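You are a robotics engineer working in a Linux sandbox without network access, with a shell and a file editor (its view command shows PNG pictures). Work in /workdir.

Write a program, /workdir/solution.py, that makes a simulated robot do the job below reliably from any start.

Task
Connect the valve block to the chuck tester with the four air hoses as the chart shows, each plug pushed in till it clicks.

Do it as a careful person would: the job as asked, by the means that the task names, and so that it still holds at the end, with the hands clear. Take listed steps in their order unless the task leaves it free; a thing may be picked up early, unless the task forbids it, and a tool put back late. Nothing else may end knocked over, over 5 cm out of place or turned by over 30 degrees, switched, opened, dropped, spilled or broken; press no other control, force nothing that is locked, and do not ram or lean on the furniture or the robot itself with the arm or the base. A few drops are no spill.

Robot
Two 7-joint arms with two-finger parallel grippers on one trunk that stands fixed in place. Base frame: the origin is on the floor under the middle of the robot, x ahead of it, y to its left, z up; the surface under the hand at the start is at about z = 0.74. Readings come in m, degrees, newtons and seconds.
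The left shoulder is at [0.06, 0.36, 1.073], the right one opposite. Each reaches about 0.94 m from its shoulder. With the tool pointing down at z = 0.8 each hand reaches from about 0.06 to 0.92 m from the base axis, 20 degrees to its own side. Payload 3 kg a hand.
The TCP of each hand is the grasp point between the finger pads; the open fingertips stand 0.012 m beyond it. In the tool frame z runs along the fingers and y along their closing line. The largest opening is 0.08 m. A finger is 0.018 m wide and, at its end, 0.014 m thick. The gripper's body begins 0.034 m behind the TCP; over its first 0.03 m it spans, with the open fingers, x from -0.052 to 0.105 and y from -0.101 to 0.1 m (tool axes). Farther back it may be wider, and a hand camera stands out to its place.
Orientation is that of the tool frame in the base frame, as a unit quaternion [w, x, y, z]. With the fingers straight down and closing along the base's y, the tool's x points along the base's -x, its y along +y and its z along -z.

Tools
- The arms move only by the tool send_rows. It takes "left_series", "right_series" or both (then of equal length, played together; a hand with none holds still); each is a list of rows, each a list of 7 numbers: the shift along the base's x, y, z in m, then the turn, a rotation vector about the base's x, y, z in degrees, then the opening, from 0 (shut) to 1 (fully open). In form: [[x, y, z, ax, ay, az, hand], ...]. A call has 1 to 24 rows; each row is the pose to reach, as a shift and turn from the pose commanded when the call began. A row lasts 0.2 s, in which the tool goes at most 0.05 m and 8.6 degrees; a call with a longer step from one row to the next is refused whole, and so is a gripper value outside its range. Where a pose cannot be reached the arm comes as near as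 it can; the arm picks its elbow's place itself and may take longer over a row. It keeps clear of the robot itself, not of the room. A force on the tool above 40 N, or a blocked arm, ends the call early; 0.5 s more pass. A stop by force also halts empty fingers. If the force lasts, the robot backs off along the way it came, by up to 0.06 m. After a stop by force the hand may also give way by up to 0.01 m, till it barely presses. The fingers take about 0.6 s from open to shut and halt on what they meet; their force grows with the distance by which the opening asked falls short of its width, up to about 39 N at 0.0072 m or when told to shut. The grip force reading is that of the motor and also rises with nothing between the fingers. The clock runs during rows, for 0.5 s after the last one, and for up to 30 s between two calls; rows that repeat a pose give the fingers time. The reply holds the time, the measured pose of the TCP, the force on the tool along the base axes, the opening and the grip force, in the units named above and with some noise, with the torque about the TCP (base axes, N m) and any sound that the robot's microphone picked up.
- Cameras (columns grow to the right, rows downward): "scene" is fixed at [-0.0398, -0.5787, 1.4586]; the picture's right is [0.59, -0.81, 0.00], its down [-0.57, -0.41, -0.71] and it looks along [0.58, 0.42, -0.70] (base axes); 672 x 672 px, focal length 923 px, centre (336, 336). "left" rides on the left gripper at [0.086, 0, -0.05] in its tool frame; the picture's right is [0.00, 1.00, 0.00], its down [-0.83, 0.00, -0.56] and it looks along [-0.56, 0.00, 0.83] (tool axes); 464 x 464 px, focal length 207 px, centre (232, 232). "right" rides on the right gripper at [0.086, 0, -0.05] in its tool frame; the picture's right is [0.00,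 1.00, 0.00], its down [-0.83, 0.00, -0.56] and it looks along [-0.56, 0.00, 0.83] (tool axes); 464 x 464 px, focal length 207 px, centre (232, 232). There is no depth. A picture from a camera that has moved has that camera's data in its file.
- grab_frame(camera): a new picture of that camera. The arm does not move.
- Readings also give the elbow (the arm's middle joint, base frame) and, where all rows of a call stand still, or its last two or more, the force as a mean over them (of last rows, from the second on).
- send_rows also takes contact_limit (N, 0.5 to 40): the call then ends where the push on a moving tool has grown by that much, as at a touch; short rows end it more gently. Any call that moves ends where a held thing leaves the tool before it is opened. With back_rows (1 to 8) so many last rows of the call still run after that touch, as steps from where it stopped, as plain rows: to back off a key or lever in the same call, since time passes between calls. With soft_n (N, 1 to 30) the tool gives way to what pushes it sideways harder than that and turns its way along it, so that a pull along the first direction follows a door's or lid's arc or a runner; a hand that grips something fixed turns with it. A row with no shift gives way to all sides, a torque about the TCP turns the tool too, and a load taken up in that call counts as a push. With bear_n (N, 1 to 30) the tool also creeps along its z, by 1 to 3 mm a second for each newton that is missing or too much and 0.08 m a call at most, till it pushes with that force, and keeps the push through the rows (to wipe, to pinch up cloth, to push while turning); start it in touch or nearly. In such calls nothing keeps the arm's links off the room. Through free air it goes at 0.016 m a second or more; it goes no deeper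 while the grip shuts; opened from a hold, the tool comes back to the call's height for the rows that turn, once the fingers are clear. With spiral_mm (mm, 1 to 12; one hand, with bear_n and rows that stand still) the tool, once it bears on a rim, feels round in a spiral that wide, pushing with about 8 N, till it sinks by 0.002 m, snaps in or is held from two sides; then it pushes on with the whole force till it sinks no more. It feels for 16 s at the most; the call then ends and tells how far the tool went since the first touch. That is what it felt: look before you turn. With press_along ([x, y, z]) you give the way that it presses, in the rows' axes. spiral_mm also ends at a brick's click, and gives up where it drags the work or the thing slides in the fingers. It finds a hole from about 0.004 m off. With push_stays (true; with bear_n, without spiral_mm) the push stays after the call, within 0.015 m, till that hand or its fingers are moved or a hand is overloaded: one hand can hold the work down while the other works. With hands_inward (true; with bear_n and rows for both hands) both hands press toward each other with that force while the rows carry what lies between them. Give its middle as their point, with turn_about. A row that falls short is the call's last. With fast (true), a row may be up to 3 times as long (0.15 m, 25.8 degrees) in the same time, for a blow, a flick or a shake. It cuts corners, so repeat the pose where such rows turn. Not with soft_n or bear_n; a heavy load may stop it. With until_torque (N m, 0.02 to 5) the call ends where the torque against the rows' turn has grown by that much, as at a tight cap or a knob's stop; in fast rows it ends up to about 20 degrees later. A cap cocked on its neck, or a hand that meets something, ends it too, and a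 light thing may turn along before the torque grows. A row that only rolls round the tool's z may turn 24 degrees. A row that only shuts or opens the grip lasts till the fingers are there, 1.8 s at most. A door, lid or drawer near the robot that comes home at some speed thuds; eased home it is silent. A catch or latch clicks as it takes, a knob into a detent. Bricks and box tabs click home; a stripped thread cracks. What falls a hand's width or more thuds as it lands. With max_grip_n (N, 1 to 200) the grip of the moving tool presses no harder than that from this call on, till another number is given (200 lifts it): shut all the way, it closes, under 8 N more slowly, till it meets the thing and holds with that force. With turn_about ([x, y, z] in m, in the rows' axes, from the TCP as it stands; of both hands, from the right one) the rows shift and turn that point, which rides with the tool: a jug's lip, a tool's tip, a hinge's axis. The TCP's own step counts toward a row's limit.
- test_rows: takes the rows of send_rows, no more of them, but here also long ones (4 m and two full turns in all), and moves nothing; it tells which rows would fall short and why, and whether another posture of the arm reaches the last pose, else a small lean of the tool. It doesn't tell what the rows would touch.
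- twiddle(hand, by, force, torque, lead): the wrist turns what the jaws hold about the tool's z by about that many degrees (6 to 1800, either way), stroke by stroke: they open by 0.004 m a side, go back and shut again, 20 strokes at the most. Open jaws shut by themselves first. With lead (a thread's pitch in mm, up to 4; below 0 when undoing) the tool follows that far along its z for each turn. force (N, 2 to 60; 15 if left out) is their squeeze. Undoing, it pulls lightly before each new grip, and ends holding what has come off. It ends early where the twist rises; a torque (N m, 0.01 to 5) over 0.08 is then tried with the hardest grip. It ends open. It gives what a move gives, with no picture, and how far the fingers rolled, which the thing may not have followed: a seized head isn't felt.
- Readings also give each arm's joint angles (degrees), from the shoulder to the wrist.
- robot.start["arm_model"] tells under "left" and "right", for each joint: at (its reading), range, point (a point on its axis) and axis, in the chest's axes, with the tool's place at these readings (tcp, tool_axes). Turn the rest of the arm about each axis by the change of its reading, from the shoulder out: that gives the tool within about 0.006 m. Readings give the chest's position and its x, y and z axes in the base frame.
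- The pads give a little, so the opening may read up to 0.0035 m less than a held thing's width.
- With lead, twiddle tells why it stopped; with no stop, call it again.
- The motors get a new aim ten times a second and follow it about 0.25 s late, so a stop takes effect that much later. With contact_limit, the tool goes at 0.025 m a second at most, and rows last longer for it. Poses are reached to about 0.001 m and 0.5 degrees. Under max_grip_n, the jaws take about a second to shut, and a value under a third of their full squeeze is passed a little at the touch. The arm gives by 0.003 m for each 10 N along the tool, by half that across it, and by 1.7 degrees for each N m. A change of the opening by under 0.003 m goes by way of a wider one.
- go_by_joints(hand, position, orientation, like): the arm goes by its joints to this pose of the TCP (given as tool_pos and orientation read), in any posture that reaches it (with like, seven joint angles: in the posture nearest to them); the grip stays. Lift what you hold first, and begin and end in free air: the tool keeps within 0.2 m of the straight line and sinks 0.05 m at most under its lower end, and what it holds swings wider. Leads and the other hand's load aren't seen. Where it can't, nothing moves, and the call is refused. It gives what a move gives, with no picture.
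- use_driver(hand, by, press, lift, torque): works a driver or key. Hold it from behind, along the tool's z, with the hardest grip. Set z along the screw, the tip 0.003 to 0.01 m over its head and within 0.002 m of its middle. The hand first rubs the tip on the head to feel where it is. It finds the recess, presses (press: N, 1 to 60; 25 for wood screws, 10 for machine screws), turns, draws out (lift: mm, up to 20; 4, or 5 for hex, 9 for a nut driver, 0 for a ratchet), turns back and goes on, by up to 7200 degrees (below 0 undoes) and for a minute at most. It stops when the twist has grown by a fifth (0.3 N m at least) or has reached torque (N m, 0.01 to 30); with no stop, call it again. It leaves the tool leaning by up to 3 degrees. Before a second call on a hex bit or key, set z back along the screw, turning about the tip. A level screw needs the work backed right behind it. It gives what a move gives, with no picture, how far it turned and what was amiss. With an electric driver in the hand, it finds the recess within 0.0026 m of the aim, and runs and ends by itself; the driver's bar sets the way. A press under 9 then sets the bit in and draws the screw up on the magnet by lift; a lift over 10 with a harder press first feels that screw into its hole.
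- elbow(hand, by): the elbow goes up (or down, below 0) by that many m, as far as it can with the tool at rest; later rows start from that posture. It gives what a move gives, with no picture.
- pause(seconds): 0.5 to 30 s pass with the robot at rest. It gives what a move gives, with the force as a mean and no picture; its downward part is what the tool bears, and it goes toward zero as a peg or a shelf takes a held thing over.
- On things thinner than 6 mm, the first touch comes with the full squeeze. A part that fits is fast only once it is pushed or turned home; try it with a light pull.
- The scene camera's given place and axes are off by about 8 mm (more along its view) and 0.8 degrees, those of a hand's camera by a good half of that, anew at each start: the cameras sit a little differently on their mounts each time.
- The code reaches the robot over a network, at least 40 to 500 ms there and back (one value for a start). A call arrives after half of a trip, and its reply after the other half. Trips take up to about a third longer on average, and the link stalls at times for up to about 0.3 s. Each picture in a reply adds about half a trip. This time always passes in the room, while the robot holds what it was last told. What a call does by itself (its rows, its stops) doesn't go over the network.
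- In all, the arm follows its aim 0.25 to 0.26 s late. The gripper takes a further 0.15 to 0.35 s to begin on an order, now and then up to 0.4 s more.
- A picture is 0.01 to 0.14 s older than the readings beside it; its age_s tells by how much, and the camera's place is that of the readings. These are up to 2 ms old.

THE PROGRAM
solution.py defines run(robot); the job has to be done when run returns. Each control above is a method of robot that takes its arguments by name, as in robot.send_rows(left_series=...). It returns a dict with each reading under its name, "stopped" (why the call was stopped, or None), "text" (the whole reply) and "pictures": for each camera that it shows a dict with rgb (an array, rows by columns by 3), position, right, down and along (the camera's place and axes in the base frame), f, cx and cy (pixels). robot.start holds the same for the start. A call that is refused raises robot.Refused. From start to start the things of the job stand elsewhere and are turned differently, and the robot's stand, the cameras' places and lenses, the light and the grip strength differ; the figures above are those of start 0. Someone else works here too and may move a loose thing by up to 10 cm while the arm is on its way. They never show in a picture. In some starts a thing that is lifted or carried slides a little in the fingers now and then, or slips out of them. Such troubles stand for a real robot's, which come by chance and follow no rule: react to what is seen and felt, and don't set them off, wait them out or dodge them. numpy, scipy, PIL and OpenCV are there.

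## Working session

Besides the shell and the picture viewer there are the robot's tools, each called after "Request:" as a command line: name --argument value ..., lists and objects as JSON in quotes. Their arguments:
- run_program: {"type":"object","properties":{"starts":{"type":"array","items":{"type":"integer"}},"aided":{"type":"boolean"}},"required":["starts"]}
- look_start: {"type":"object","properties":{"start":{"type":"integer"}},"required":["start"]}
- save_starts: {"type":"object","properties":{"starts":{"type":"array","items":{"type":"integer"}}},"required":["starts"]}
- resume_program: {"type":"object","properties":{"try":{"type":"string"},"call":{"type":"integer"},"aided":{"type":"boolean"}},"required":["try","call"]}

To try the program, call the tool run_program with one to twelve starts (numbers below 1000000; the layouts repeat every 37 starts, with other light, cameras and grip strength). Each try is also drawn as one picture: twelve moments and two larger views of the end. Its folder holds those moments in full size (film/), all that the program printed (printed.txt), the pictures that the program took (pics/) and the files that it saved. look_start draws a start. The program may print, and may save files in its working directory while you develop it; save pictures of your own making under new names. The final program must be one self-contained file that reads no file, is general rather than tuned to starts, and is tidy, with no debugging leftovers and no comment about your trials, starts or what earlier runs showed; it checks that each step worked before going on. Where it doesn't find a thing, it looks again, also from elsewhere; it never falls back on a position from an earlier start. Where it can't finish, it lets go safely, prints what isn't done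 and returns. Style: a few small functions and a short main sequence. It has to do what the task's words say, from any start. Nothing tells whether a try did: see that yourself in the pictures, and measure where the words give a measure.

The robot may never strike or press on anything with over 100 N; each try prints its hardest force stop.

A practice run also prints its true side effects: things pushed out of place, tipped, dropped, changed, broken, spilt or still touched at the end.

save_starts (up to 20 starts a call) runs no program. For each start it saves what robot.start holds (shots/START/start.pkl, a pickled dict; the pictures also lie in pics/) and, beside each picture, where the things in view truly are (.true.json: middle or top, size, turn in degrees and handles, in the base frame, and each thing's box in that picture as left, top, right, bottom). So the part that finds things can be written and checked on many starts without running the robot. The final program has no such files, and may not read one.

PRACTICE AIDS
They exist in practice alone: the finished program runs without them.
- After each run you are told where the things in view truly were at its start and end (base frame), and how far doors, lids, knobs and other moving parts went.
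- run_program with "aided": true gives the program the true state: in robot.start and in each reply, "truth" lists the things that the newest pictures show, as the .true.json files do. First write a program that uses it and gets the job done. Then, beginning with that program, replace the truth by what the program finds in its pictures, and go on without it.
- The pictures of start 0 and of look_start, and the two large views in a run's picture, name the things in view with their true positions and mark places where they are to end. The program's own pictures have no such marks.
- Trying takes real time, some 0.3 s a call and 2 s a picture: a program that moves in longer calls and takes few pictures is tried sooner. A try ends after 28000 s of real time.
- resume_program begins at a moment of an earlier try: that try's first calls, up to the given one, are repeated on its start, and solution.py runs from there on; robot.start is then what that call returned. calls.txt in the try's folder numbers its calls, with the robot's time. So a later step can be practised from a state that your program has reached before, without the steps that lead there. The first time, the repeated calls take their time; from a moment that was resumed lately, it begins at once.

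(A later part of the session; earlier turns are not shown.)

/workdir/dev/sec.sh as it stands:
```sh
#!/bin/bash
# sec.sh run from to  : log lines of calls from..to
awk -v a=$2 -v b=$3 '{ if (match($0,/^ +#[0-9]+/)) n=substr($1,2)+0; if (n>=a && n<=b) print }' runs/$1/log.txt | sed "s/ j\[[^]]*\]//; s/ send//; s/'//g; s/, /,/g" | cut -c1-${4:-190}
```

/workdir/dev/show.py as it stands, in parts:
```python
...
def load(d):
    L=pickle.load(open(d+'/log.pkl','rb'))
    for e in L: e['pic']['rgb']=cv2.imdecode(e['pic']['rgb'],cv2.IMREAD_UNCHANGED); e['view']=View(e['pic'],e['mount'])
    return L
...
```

View /workdir/v/a.png

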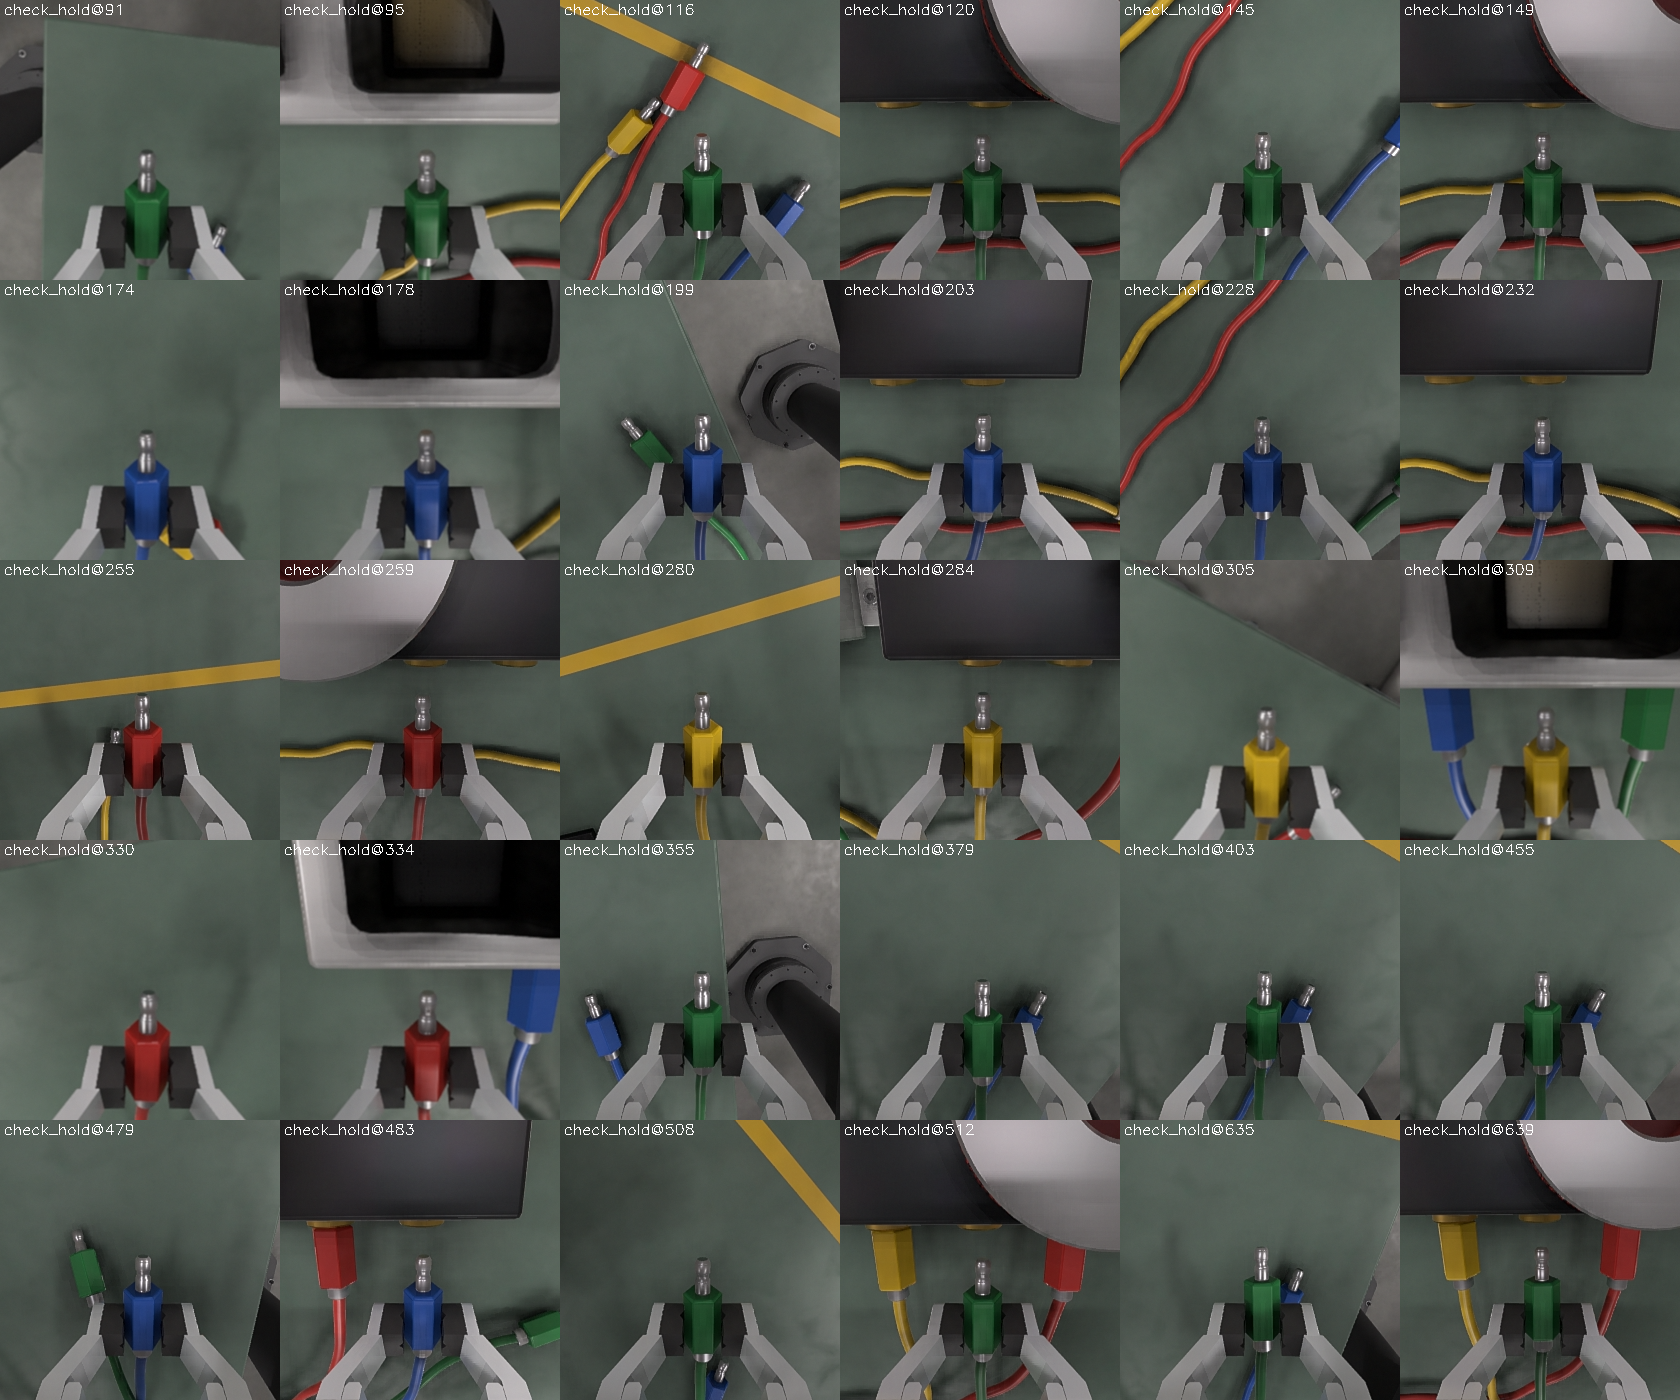

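```bash
cd /workdir; for r in "116 124" "229 234" "256 264" "355 358" "480 487"; do awk -v a=${r% *} -v b=${r#* } '{ if (match($0,/^ +#[0-9]+/)) n=substr($1,2)+0; if (n>=a && n<=b) print }' runs/013_start5/log.txt | sed "s/ send//; s/'//g; s/, /,/g" | cut -c1-260; echo; done; grep '^   #' runs/013_start0/log.txt | tail -16 | sed "s/ send//; s/'//g; s/, /,/g" | cut -c1-220
```

```text
   #117 t185.8 r n11 pos[511.2,-196.6,800.9] e[1.2,3.3,0.8] F[-0.5,-0.3,0.9] w0.0169 j[-132,-26,145,145,-55,-10,-105]   
   #118 t187.4 r n5 pos[571.8,-196.4,796.5] e[0.8,3.6,0.8] F[-0.3,0.3,-0.5] w0.0169 j[-151,-28,164,136,-44,-3,-120]   
   #119 t188.2 r n1 pos[571.9,-196.8,796.5] e[0.9,3.2,0.8] F[-0.8,0.3,0.7] w0.0169 j[-151,-28,163,136,-44,-3,-120]   
   shift [-23.5,-28.5]
push_in @120 right 
   #121 t189.1 r n1 pos[582.7,-198.0,791.1] e[1.1,3.6,-0.2] F[0.0,-0.2,-0.1] w0.0169 j[-150,-30,164,136,-32,-4,-130]   
   #122 t201.7 r n1 pos[587.4,-199.9,790.6] e[5.8,1.7,-0.7] F[-0.4,-0.3,0.3] w0.0169 j[-151,-30,164,135,-32,-4,-131] {bear_n: 20,spiral_mm: 6,press_along: [0.9999968644599636,-0.002504210502569359,0.0]}  
      spiral: 
   #123 t203.1 r n4 pos[584.1,-197.5,789.9] e[0.7,2.4,-0.7] F[0.3,-0.4,-0.3] w0.0169 j[-148,-30,164,136,-24,-4,-137]   
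!! push_in: the plug did not click in
let_go @123 right 
   #124 t204.7 r n5 pos[545.1,-197.8,790.7] e[1.7,2.0,0.1] F[0.0,-0.2,-0.6] w0.0169 j[-140,-28,157,143,-24,-8,-135]   

   #229 t388.0 r n8 pos[508.4,-279.3,798.5] e[-1.5,0.6,-1.6] F[0.3,-0.5,-0.6] w0.0172 j[-139,-26,140,148,-59,-16,-112]   
   #230 t389.8 r n5 pos[569.8,-279.6,793.4] e[-2.5,0.4,-3.3] F[0.5,0.0,0.4] w0.0172 j[-164,-28,164,136,-62,-7,-114]   
   #231 t390.7 r n1 pos[569.8,-279.5,793.5] e[-2.5,0.5,-3.2] F[-0.1,0.4,0.5] w0.0172 j[-164,-28,164,137,-62,-7,-114]   
   shift [-23.0,-27.4]
push_in @232 right 
   #233 t391.6 r n1 pos[569.7,-279.5,793.5] e[-14.8,0.8,-0.8] F[0.6,-0.4,-0.5] w0.0172 j[-164,-28,164,137,-62,-7,-114]   
!! push_in: the right hand did not reach [ 0.585 -0.28   0.794]
let_go @233 right 
   #234 t393.2 r n5 pos[530.5,-279.8,793.9] e[0.8,-0.4,0.4] F[0.3,-0.5,0.4] w0.0172 j[-145,-28,145,143,-62,-15,-110]   

   #256 t428.4 r n14 pos[510.9,-240.1,799.8] e[0.9,-0.2,-0.3] F[-0.3,0.8,-0.3] w0.017 j[-45,33,50,141,-102,23,-85]   
   #257 t430.0 r n5 pos[572.1,-238.8,799.1] e[0.9,1.2,1.6] F[-1.4,-0.1,0.0] w0.017 j[-42,39,48,132,-95,25,-96]   
   #258 t430.8 r n1 pos[571.9,-238.8,799.0] e[0.7,1.2,1.5] F[0.1,0.6,-0.2] w0.017 j[-42,39,48,132,-95,25,-96]   
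   shift [-21.0,-25.8]
push_in @259 right 
   #260 t431.8 r n1 pos[582.5,-239.2,793.3] e[0.7,1.5,0.6] F[0.0,0.5,-0.5] w0.017 j[-41,41,47,130,-95,26,-97]   
   #261 t436.0 r n1 pos[601.2,-239.2,793.6] e[19.4,1.5,0.9] F[-0.5,0.2,-1.1] w0.017 j[-40,42,46,127,-91,27,-100] {bear_n: 20,spiral_mm: 6,press_along: [0.9999968644599636,-0.002504210502569359,0.0]} snap stopped in row 1 (right hand): it sank and bears again,o
      spiral:  it sank and bears again,or is held from two sides; the commanded pose is now the measured one
   #262 t437.4 r n4 pos[600.9,-239.4,793.5] e[3.7,-0.2,-0.1] F[10.4,3.3,-1.3] w0.017 j[-40,42,46,127,-92,27,-100]   
   #263 t438.1 r n1 pos[600.9,-239.3,793.6] e[0.7,-0.1,0.0] F[2.3,2.1,-1.3] w0.017 j[-40,42,46,127,-91,27,-100]   
   #264 t439.8 r n3 pos[600.4,-240.0,793.4] e[0.2,-0.8,-0.2] F[-0.1,0.4,0.0] w0.0241 j[-40,42,46,127,-91,27,-100]   

   #356 t588.2 r n14 pos[508.7,-198.9,800.3] e[-1.3,1.0,0.2] F[-0.1,-1.4,-0.9] w0.017 j[-63,-99,105,143,116,70,-209]   
   #357 t589.2 r n4 pos[522.6,-198.1,799.4] e[-47.2,1.9,3.0] F[0.1,-0.4,0.2] w0.017 j[-65,-99,104,141,116,70,-209]   
!! carry: the right hand did not reach [ 0.57  -0.2    0.796]
let_go @357 right 
   #358 t590.8 r n5 pos[484.4,-199.6,799.9] e[1.8,-1.6,0.5] F[-0.8,-0.9,0.1] w0.017 j[-59,-95,106,147,116,68,-209]   

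   #480 t770.9 r n13 pos[510.7,-278.9,801.7] e[0.8,1.0,1.6] F[0.2,0.4,-0.5] w0.0172 j[-135,-28,136,146,-65,-18,-105]   
   #481 t772.6 r n5 pos[571.5,-279.4,795.8] e[-0.2,0.6,-1.1] F[0.1,0.6,-1.0] w0.0172 j[-164,-27,164,137,-61,-7,-114]   
   #482 t773.5 r n1 pos[571.6,-279.9,796.0] e[-0.1,0.1,-0.9] F[0.1,-0.1,-1.0] w0.0172 j[-164,-27,164,137,-61,-7,-114]   
   shift [-21.8,-26.8]
push_in @483 right 
   #484 t774.6 r n1 pos[581.0,-281.0,792.9] e[-1.7,-0.9,-0.5] F[-1.2,-0.2,-1.2] w0.0172 j[-164,-28,164,135,-62,-7,-113]   
   #485 t787.2 r n1 pos[581.0,-281.0,792.9] e[-1.7,-0.9,-0.5] F[-1.1,0.7,0.5] w0.0172 j[-164,-28,164,135,-62,-7,-113] {bear_n: 20,spiral_mm: 6,press_along: [0.9999968644599636,-0.002504210502569359,0.0]}  
      spiral: 
   #486 t789.3 r n4 pos[576.7,-281.4,792.5] e[-0.3,-0.4,-0.4] F[-0.3,-0.6,-0.6] w0.0172 j[-165,-28,165,136,-61,-7,-115]   
!! push_in: the plug did not click in
let_go @486 right 
   #487 t791.5 r n4 pos[537.3,-281.1,793.0] e[0.3,-0.2,0.1] F[-0.3,-0.5,-0.9] w0.0172 j[-148,-28,148,142,-62,-14,-110]   

   #40 t62.6 r n1 pos[426.3,-169.6,859.8] e[0.3,-1.6,-0.2] F[-0.4,-0.3,-0.7] w0.0799 j[-12,4,34,153,-109,13,-53]   
   #41 t66.0 r n13 pos[436.3,-243.2,930.4] e[0.3,-0.2,0.4] F[0.4,0.1,0.2] w0.0799 j[-10,-10,33,151,-18,47,-54]   
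   #42 t69.3 r n13 pos[447.1,-318.5,999.1] e[1.1,-0.5,-0.9] F[-0.1,-0.5,0.4] w0.0799 j[-21,-18,26,146,10,61,-2]   
   #45 t76.0 r n7 pos[542.1,-295.0,868.9] e[2.7,1.1,0.8] F[-0.8,0.2,0.1] w0.0799 j[-9,12,23,139,118,4,-109]   
   #46 t77.1 r n2 pos[541.3,-294.5,795.6] e[1.9,1.6,1.5] F[-0.2,0.2,1.1] w0.0799 j[1,24,10,133,138,10,-133]   
   #47 t78.0 r n1 pos[541.4,-294.6,795.3] e[2.0,1.5,1.2] F[0.0,-0.3,0.6] w0.0799 j[1,24,10,133,138,10,-132]   
   #48 t80.2 r n7 pos[539.2,-296.9,767.9] e[0.8,-0.1,-0.2] F[-0.6,0.7,-0.4] w0.0799 j[3,28,6,132,142,13,-136] {contact_limit: 5}  
   #49 t86.1 r n19 pos[407.7,-295.9,767.9] e[-0.5,1.2,-0.2] F[0.3,0.4,-0.4] w0.0799 j[9,16,1,154,156,24,-150] {contact_limit: 10}  
   #50 t87.5 r n3 pos[408.5,-297.7,859.4] e[0.3,-0.6,-0.6] F[0.3,0.5,-0.1] w0.0799 j[9,-3,6,159,140,11,-127]   
   #51 t90.0 r n7 pos[440.3,-319.2,1000.5] e[0.6,0.4,0.7] F[0.5,-0.6,0.6] w0.0799 j[-16,-19,22,147,8,61,-1]   
   #54 t96.7 l n7 pos[541.3,20.4,868.8] e[-1.2,-0.2,0.7] F[0.2,-0.6,1.6] w0.0798 j[60,28,-35,131,-57,-15,89]   
   #55 t97.9 l n2 pos[542.5,20.5,794.6] e[0.0,-0.1,0.5] F[0.1,0.5,-0.6] w0.0798 j[67,44,-40,128,-44,-26,86]   
   #56 t98.8 l n1 pos[542.6,20.6,794.2] e[0.1,0.0,0.1] F[0.4,-0.5,0.2] w0.0798 j[67,44,-40,129,-44,-26,86]   
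   #57 t101.2 l n7 pos[541.8,20.9,770.7] e[-0.6,0.3,2.6] F[-0.1,-0.5,0.3] w0.0798 j[67,48,-40,127,-41,-29,85] {contact_limit: 5}  stopped in row 7 (left hand): the force on the tool changed by as much
   #58 t106.9 l n19 pos[420.2,19.4,771.6] e[11.3,-1.2,0.9] F[0.1,-0.3,0.1] w0.0798 j[76,39,-29,148,-4,-33,57] {contact_limit: 10}  
   #59 t108.2 l n3 pos[420.7,17.0,860.5] e[11.8,-3.6,0.5] F[0.1,0.3,-0.1] w0.0798 j[86,21,-38,154,1,-21,48]   
```

```bash
cd /workdir; python -c "
import pickle,numpy as np
s=pickle.load(open('shots/0/start.pkl','rb'))
for h in ('left','right'):
    m=s['arm_model'][h]
    print(h,type(m), m.keys() if hasattr(m,'keys') else len(m))
    for k,v in (m.items() if hasattr(m,'items') else enumerate(m)):
        if isinstance(v,list) and isinstance(v[0],dict):
            for j in v: print('  ',j)
        else: print(' ',k,v)
"; ls dev shots | head -80 | tr '\n' ' '; grep -B0 -A0 -E '^(pick_up|carry|push_in|overlook|rake)|^   #' runs/013_start5/log.txt | sed -E 's/ +#([0-9]+) t[0-9.]+ send (.) n([0-9]+) pos(\[[^]]*\]).* j(\[[^]]*\]).*/\1 \2 \4 \5/' | sed -n '1,125p' | tr -d ' ' | paste -sd' ' | cut -c1-7000
```

```text
left <class 'dict'> dict_keys(['at', 'range', 'point', 'axis', 'slides', 'tcp', 'tool_axes'])
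  at [18.57, 1.23, 6.16, 117.31, -0.15, 61.46, 24.8]
  range [[-164.0, 164.0], [-99.0, 99.0], [-164.0, 164.0], [6.0, 174.0], [-164.0, 164.0], [-33.0, 179.0], [-209.0, 119.0]]
  point [[0.06, 0.36, 0.0], [0.06, 0.36, 0.0], [0.0664, 0.3578, 0.3159], [0.1413, 0.3233, 0.3142], [0.4834, 0.1655, 0.2033], [0.4834, 0.1655, 0.2033], [0.5633, 0.1286, 0.0963]]
  axis [[0.0, 0.0, -1.0], [0.3185, 0.9479, 0.0], [-0.0203, 0.0068, -0.9998], [0.4183, 0.9083, -0.0023], [-0.7976, 0.3685, 0.4776], [0.4195, 0.9078, 0.0], [-0.0001, 0.0, 1.0]]
  slides [False, False, False, False, False, False, False]
  tcp [0.5634, 0.1286, -0.0037]
  tool_axes [[-1.0, 0.0001, -0.0001], [0.0001, 1.0, 0.0], [0.0001, 0.0, -1.0]]
right <class 'dict'> dict_keys(['at', 'range', 'point', 'axis', 'slides', 'tcp', 'tool_axes'])
  at [5.35, -0.53, 2.67, 119.79, 0.03, 60.74, 8.01]
  range [[-164.0, 164.0], [-99.0, 99.0], [-164.0, 164.0], [6.0, 174.0], [-164.0, 164.0], [-33.0, 179.0], [-209.0, 119.0]]
  point [[0.06, -0.36, 0.0], [0.06, -0.36, 0.0], [0.0571, -0.3603, 0.316], [0.1388, -0.3488, 0.3168], [0.5104, -0.2964, 0.201], [0.5104, -0.2964, 0.201], [0.5976, -0.2842, 0.094]]
  axis [[0.0, 0.0, 1.0], [-0.0933, 0.9956, 0.0], [-0.0092, -0.0009, 1.0], [-0.1396, 0.9902, -0.0004], [0.8639, 0.1216, -0.4888], [-0.1394, 0.9902, 0.0], [0.0, 0.0, -1.0]]
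  slides [False, False, False, False, False, False, False]
  tcp [0.5976, -0.2842, -0.006]
  tool_axes [[-1.0, 0.0, 0.0], [0.0, 1.0, 0.0], [0.0, 0.0, -1.0]]
dev: ba0.py ba_left.pkl ba_right.pkl base.py fit_dbg.py fit_dbg2.py fit_dbg3.py geo.py hook.py layouts.pkl layouts.py plug_dbg.py sec.sh show.py survey_0.pkl survey_1.pkl survey_10.pkl survey_11.pkl survey_12.pkl survey_13.pkl survey_14.pkl survey_15.pkl survey_2.pkl survey_22.pkl survey_27.pkl survey_28.pkl survey_29.pkl survey_3.pkl survey_4.pkl survey_5.pkl survey_6.pkl survey_7.pkl survey_8.pkl survey_9.pkl  shots: 0 1 10 11 12 13 14 15 16 17 18 19 2 20 21 22 23 24 25 26 27 28 29 3 30 31 32 33 34 35 36 4 5 6 7 8 9 1l[449.7,169.3,1020.2][21,-19,6,149,-2,43,28] 2r[449.8,-272.2,1021.9][2,-27,11,155,5,44,10] 5l[510.3,153.7,999.5][21,1,3,127,4,62,19] 6r[491.6,-363.2,998.4][-4,-9,3,138,1,60,1] -- 7l[593.8,-0.3,887.0][34,28,1,108,-7,41,63] 8l[593.5,0.2,886.5][34,28,1,108,-7,41,63] 10l[583.2,1.8,850.4][38,29,-4,118,-25,19,55] 11l[583.5,1.7,850.8][38,29,-4,118,-25,19,56] 13l[583.8,1.3,854.4][19,29,14,119,-20,19,17] 14l[584.2,1.6,854.4][19,29,14,119,-20,19,17] 16l[518.5,-26.5,845.2][19,34,26,107,-33,56,-32] 17l[518.7,-26.8,845.7][19,34,26,107,-33,56,-32] 19l[483.2,5.5,844.6][17,22,22,131,-86,24,-67] 20l[483.5,5.6,844.4][17,22,22,131,-86,24,-67] 22l[484.7,4.7,859.9][16,20,23,132,-82,24,-71] 23l[496.8,79.4,931.1][14,13,24,123,-25,60,-38] 24l[510.5,155.7,1000.1][7,1,16,127,4,62,19] -- 25r[588.2,-219.9,883.6][7,15,8,131,-10,31,51] 26r[588.2,-219.4,884.2][7,15,8,131,-10,31,51] 28r[577.1,-218.1,849.4][12,18,-1,139,-34,7,47] 29r[577.2,-218.0,849.8][12,18,-1,139,-34,7,47] 31r[575.7,-219.5,855.0][-17,19,28,139,-22,10,2] 32r[575.6,-219.3,855.4][-17,19,28,139,-22,10,2] 34r[513.4,-186.6,845.0][-16,20,39,134,-41,43,-37] 35r[513.4,-186.6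,845.0][-16,20,39,134,-41,43,-38] 37r[476.8,-216.3,845.9][-20,12,32,147,-117,13,-54] 38r[476.6,-216.2,845.7][-20,12,32,147,-116,13,-54] 40r[476.0,-216.3,860.2][-20,8,31,148,-112,11,-58] 41r[483.9,-290.9,931.2][-16,-4,30,146,-24,47,-56] 42r[491.9,-365.9,1001.1][-28,-10,27,138,5,61,-3] overlook@42 -- rake@44leftyellow[-97.6,157.8]h100s0.94 45l[532.7,-20.7,866.8][62,28,-30,131,-41,-12,78] 46l[535.5,-22.0,794.9][68,43,-36,126,-39,-21,84] 47l[535.3,-22.1,794.6][68,43,-36,126,-39,-21,84] 48l[532.2,-23.2,769.4][69,48,-36,125,-36,-24,84] 49l[458.1,-22.6,769.6][84,47,-43,136,-28,-29,84] 50l[458.1,-23.1,860.5][87,28,-47,142,-32,-17,79] 51l[489.8,148.7,1001.3][20,-2,5,130,5,61,22] overlook@51 -- rake@53leftred[-77.2,142.0]h69s0.90 54l[538.3,-35.6,869.3][60,28,-23,131,-20,-9,59] 55l[537.8,-36.5,795.5][60,40,-23,127,-17,-17,59] 56l[537.7,-36.3,795.0][60,40,-23,127,-17,-17,59] 57l[539.8,-39.0,768.3][60,44,-22,124,-15,-19,60] 58l[462.8,-38.8,768.6][74,42,-27,136,-6,-24,59] 59l[459.3,-39.8,858.9][80,26,-34,142,-5,-15,54] 60l[491.3,152.5,1001.8][43,-2,-18,130,4,61,22] overlook@60 -- rake@62rightyellow[6.1,-283.6]h280s0.77 63r[639.5,-429.1,869.7][-16,22,4,127,-92,10,80] 64r[641.3,-427.6,796.5][-17,32,6,120,-111,12,99] 65r[640.9,-428.3,795.9][-17,32,6,120,-111,12,99] 66r[637.7,-431.2,769.3][-19,36,8,118,-117,14,104] 67r[589.3,-431.0,768.8][-30,33,19,127,-126,19,110] 68r[588.0,-431.4,858.0][-29,18,16,133,-106,12,92] 69r[488.6,-368.9,999.6][-31,-11,29,139,6,61,-6] overlook@69 -- rake@71rightyellow[-39.6,-287.2]h264s0.83 72r[588.5,-324.9,868.7][-53,31,63,141,61,-14,-69] 73r[589.7,-329.5,793.1][-52,52,60,138,50,-28,-72] 74r[589.7,-329.4,793.0][-52,52,60,138,49,-28,-72] 75r[589.8,-326.3,767.0][-50,56,57,137,43,-30,-68] 76r[519.3,-326.0,768.2][-42,41,38,153,4,-33,-25] 77r[520.0,-324.7,859.2][-58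,23,56,160,-1,-20,-13] 78r[491.0,-367.8,999.6][-122,17,122,138,-16,63,12] overlook@78 -- pick_up@80leftgreen[-261.0,265.6]h97s0.91 81l[362.3,156.3,858.6][48,1,-10,152,-20,43,-28] 82l[362.7,156.1,858.4][48,1,-10,152,-20,43,-28] 84l[362.9,154.7,832.5][48,6,-10,152,-21,38,-26] 85l[361.5,154.9,783.7][47,15,-10,151,-23,31,-24] 86l[361.6,155.3,783.8][47,15,-10,151,-23,31,-24] 87l[361.1,151.9,756.6][50,21,-12,149,-22,27,-23] 88l[361.2,151.9,756.7][50,21,-12,149,-22,27,-23] -- 89l[360.1,153.9,803.0][50,11,-11,152,-21,34,-25] 90l[360.1,153.9,802.9][50,11,-11,152,-22,34,-25] -- carry@91left 92l[510.8,-60.1,801.6][42,34,0,118,-46,19,-95] 93l[572.9,-58.2,798.6][36,39,3,109,-42,21,-104] 94l[572.4,-58.4,798.6][36,39,3,109,-42,21,-104] -- push_in@95left 96l[583.3,-59.2,793.8][35,41,3,107,-42,21,-105] 97l[601.5,-59.8,793.9][33,43,5,103,-40,24,-109] -- 98l[601.5,-59.8,793.8][33,43,5,103,-40,24,-109] 99l[601.5,-59.8,793.9][33,43,5,103,-40,24,-109] 100l[600.1,-60.2,793.8][33,42,5,103,-40,24,-108] 101l[603.6,-59.7,860.8][30,35,9,105,-36,30,-113] 102l[545.1,45.1,929.8][35,19,1,113,-14,57,-45] 103l[492.3,149.5,999.2][31,-2,-6,130,5,61,22] overlook@103 -- pick_up@105rightgreen[-159.8,-297.4]h295s0.92 106r[459.5,-402.6,854.4][-111,-6,105,158,-48,16,-75] 107r[459.0,-402.7,854.1][-111,-6,105,158,-48,16,-74] 109r[458.3,-399.2,831.4][-119,-14,115,158,-38,8,-80] 110r[460.0,-400.5,780.9][-132,-26,131,156,-31,-2,-81] 111r[460.2,-400.3,781.0][-132,-26,131,156,-31,-2,-81] 112r[458.2,-401.3,754.6][-136,-32,135,155,-30,-6,-79] 113r[458.1,-401.3,754.6][-136,-32,135,155,-30,-7,-80] -- 114r[456.2,-399.7,800.7][-127,-22,125,158,-32,1,-81] 115r[456.3,-399.8,800.5][-127,-22,125,158,-32,1,-81] -- carry@116right 117r[511.2,-196.6,800.9][-132,-26,145,145,-55,-10,-105] 118r[571.8,-196.4,796.5][-151,-28,164,136,-44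,-3,-120] 119r[571.9,-196.8,796.5][-151,-28,163,136,-44,-3,-120] -- push_in@120right 121r[582.7,-198.0,791.1][-150,-30,164,136,-32,-4,-130] 122r[587.4,-199.9,790.6][-151,-30,164,135,-32,-4,-131] -- 123r[584.1,-197.5,789.9][-148,-30,164,136,-24,-4,-137]
```

```bash
cd /workdir; dev/sec.sh 013_start5 417 426 150; dev/sec.sh 013_start5 527 536 150;  dev/sec.sh 013_start5 545 550 150; dev/sec.sh 013_start5 398 402 150; python dev/show.py runs/013_start5 pick_up 340 700
```

```text
   #417 t680.5 r n14 pos[380.7,-319.2,855.4] e[-0.6,-0.2,0.0] F[-0.7,-1.3,-0.3] w0.0502   
   #418 t681.3 r n1 pos[380.6,-319.1,855.5] e[-0.7,-0.1,0.1] F[0.3,0.0,0.1] w0.0502   
   #420 t682.9 r n1 pos[380.3,-318.8,829.9] e[-1.1,-0.4,-0.5] F[0.0,0.1,0.3] w0.0242   
   #421 t683.9 r n2 pos[379.3,-318.1,780.4] e[-2.1,0.3,-1.0] F[0.9,-0.2,-0.5] w0.0242   
   #422 t684.6 r n1 pos[379.2,-318.2,780.6] e[-2.2,0.2,-0.8] F[-0.9,0.2,-0.4] w0.0242   
   #423 t686.5 r n7 pos[381.7,-318.4,765.6] e[-0.8,0.0,10.2] F[-0.4,0.3,0.8] w0.0242 {contact_limit: 5}  stopped in row 6 (right hand): the force on t
   #424 t688.0 r n3 pos[381.2,-318.2,770.2] e[-0.5,0.2,4.6] F[-4.9,1.9,13.7] w0.0   
   #425 t690.4 r n3 pos[381.2,-318.2,770.5] e[-0.5,0.2,4.9] F[-0.6,-0.2,0.9] w0.0435   
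!! pick_up: the fingers did not get the blue plug
let_go @425 right 
   #426 t691.5 r n3 pos[381.2,-318.2,770.5] e[-0.5,0.2,4.9] F[-0.2,-0.2,0.6] w0.0435   
   #527 t860.9 r n15 pos[391.6,-310.1,856.0] e[1.1,0.1,0.6] F[-0.5,-0.2,-0.3] w0.0505   
   #528 t861.7 r n1 pos[391.9,-309.8,856.1] e[1.4,0.4,0.7] F[0.7,0.5,-0.1] w0.0505   
   #530 t863.4 r n1 pos[393.0,-308.8,831.1] e[2.2,0.5,0.7] F[0.2,0.0,0.8] w0.0242   
   #531 t864.4 r n2 pos[392.5,-308.9,784.1] e[1.7,0.4,2.7] F[0.3,0.5,-0.2] w0.0242   
   #532 t865.2 r n1 pos[392.5,-308.9,784.2] e[1.7,0.4,2.8] F[-0.2,0.4,-0.2] w0.0242   
   #533 t866.9 r n7 pos[393.3,-308.0,770.8] e[3.3,1.5,15.4] F[-0.1,-0.1,1.4] w0.0242 {contact_limit: 5}  stopped in row 5 (right hand): the force on t
   #534 t868.6 r n3 pos[392.8,-308.6,771.0] e[-0.5,-0.6,0.2] F[0.1,0.6,1.5] w0.0   
   #535 t870.4 r n3 pos[392.2,-309.1,770.1] e[-1.1,-1.1,-0.7] F[0.8,-0.5,-0.1] w0.0439   
!! pick_up: the fingers did not get the blue plug
let_go @535 right 
   #536 t871.6 r n3 pos[392.3,-309.1,770.1] e[-1.0,-1.1,-0.7] F[-0.4,0.1,-0.7] w0.0439   
   #545 t885.2 r n2 pos[399.6,-319.3,781.8] e[-2.1,0.5,0.4] F[0.3,0.3,-0.2] w0.0239   
   #546 t886.0 r n1 pos[399.5,-319.3,781.8] e[-2.2,0.5,0.4] F[-1.0,-1.2,-0.1] w0.0239   
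   #547 t887.4 r n7 pos[401.0,-320.6,770.4] e[-1.8,-0.6,15.0] F[-0.1,-1.5,0.5] w0.0239 {contact_limit: 5}  stopped in row 5 (right hand): the force on
   #548 t889.0 r n3 pos[401.0,-320.4,770.9] e[0.0,0.2,0.5] F[-0.1,0.6,2.1] w0.0   
   #549 t891.1 r n3 pos[400.6,-320.8,770.4] e[-0.4,-0.2,0.0] F[0.5,1.2,1.0] w0.0443   
!! pick_up: the fingers did not get the green plug
let_go @549 right 
   #550 t892.3 r n3 pos[400.6,-320.8,770.4] e[-0.4,-0.2,0.0] F[-0.4,0.5,0.9] w0.0443   
   #398 t649.9 r n1 pos[411.6,-331.7,784.9] e[-1.0,-3.6,3.5] F[-0.8,0.3,0.7] w0.0246   
   #399 t652.0 r n7 pos[412.4,-330.1,763.7] e[-0.7,-3.8,8.3] F[-0.3,0.2,0.7] w0.0246 {contact_limit: 5}  stopped in row 7 (right hand): the force on t
   #400 t653.6 r n3 pos[412.3,-330.0,764.0] e[-0.1,0.1,0.3] F[0.0,-0.1,0.4] w0.0153   
   held [-3.6,-0.0,15.7]
   #401 t655.0 r n4 pos[412.0,-329.5,808.4] e[-0.4,0.6,-0.3] F[0.8,0.2,0.4] w0.0153   
   #402 t655.7 r n1 pos[412.1,-329.5,808.2] e[-0.3,0.6,-0.5] F[-1.0,0.0,-0.8] w0.0153   
   shift [-19.8,-25.9]
carry @403 right 
```

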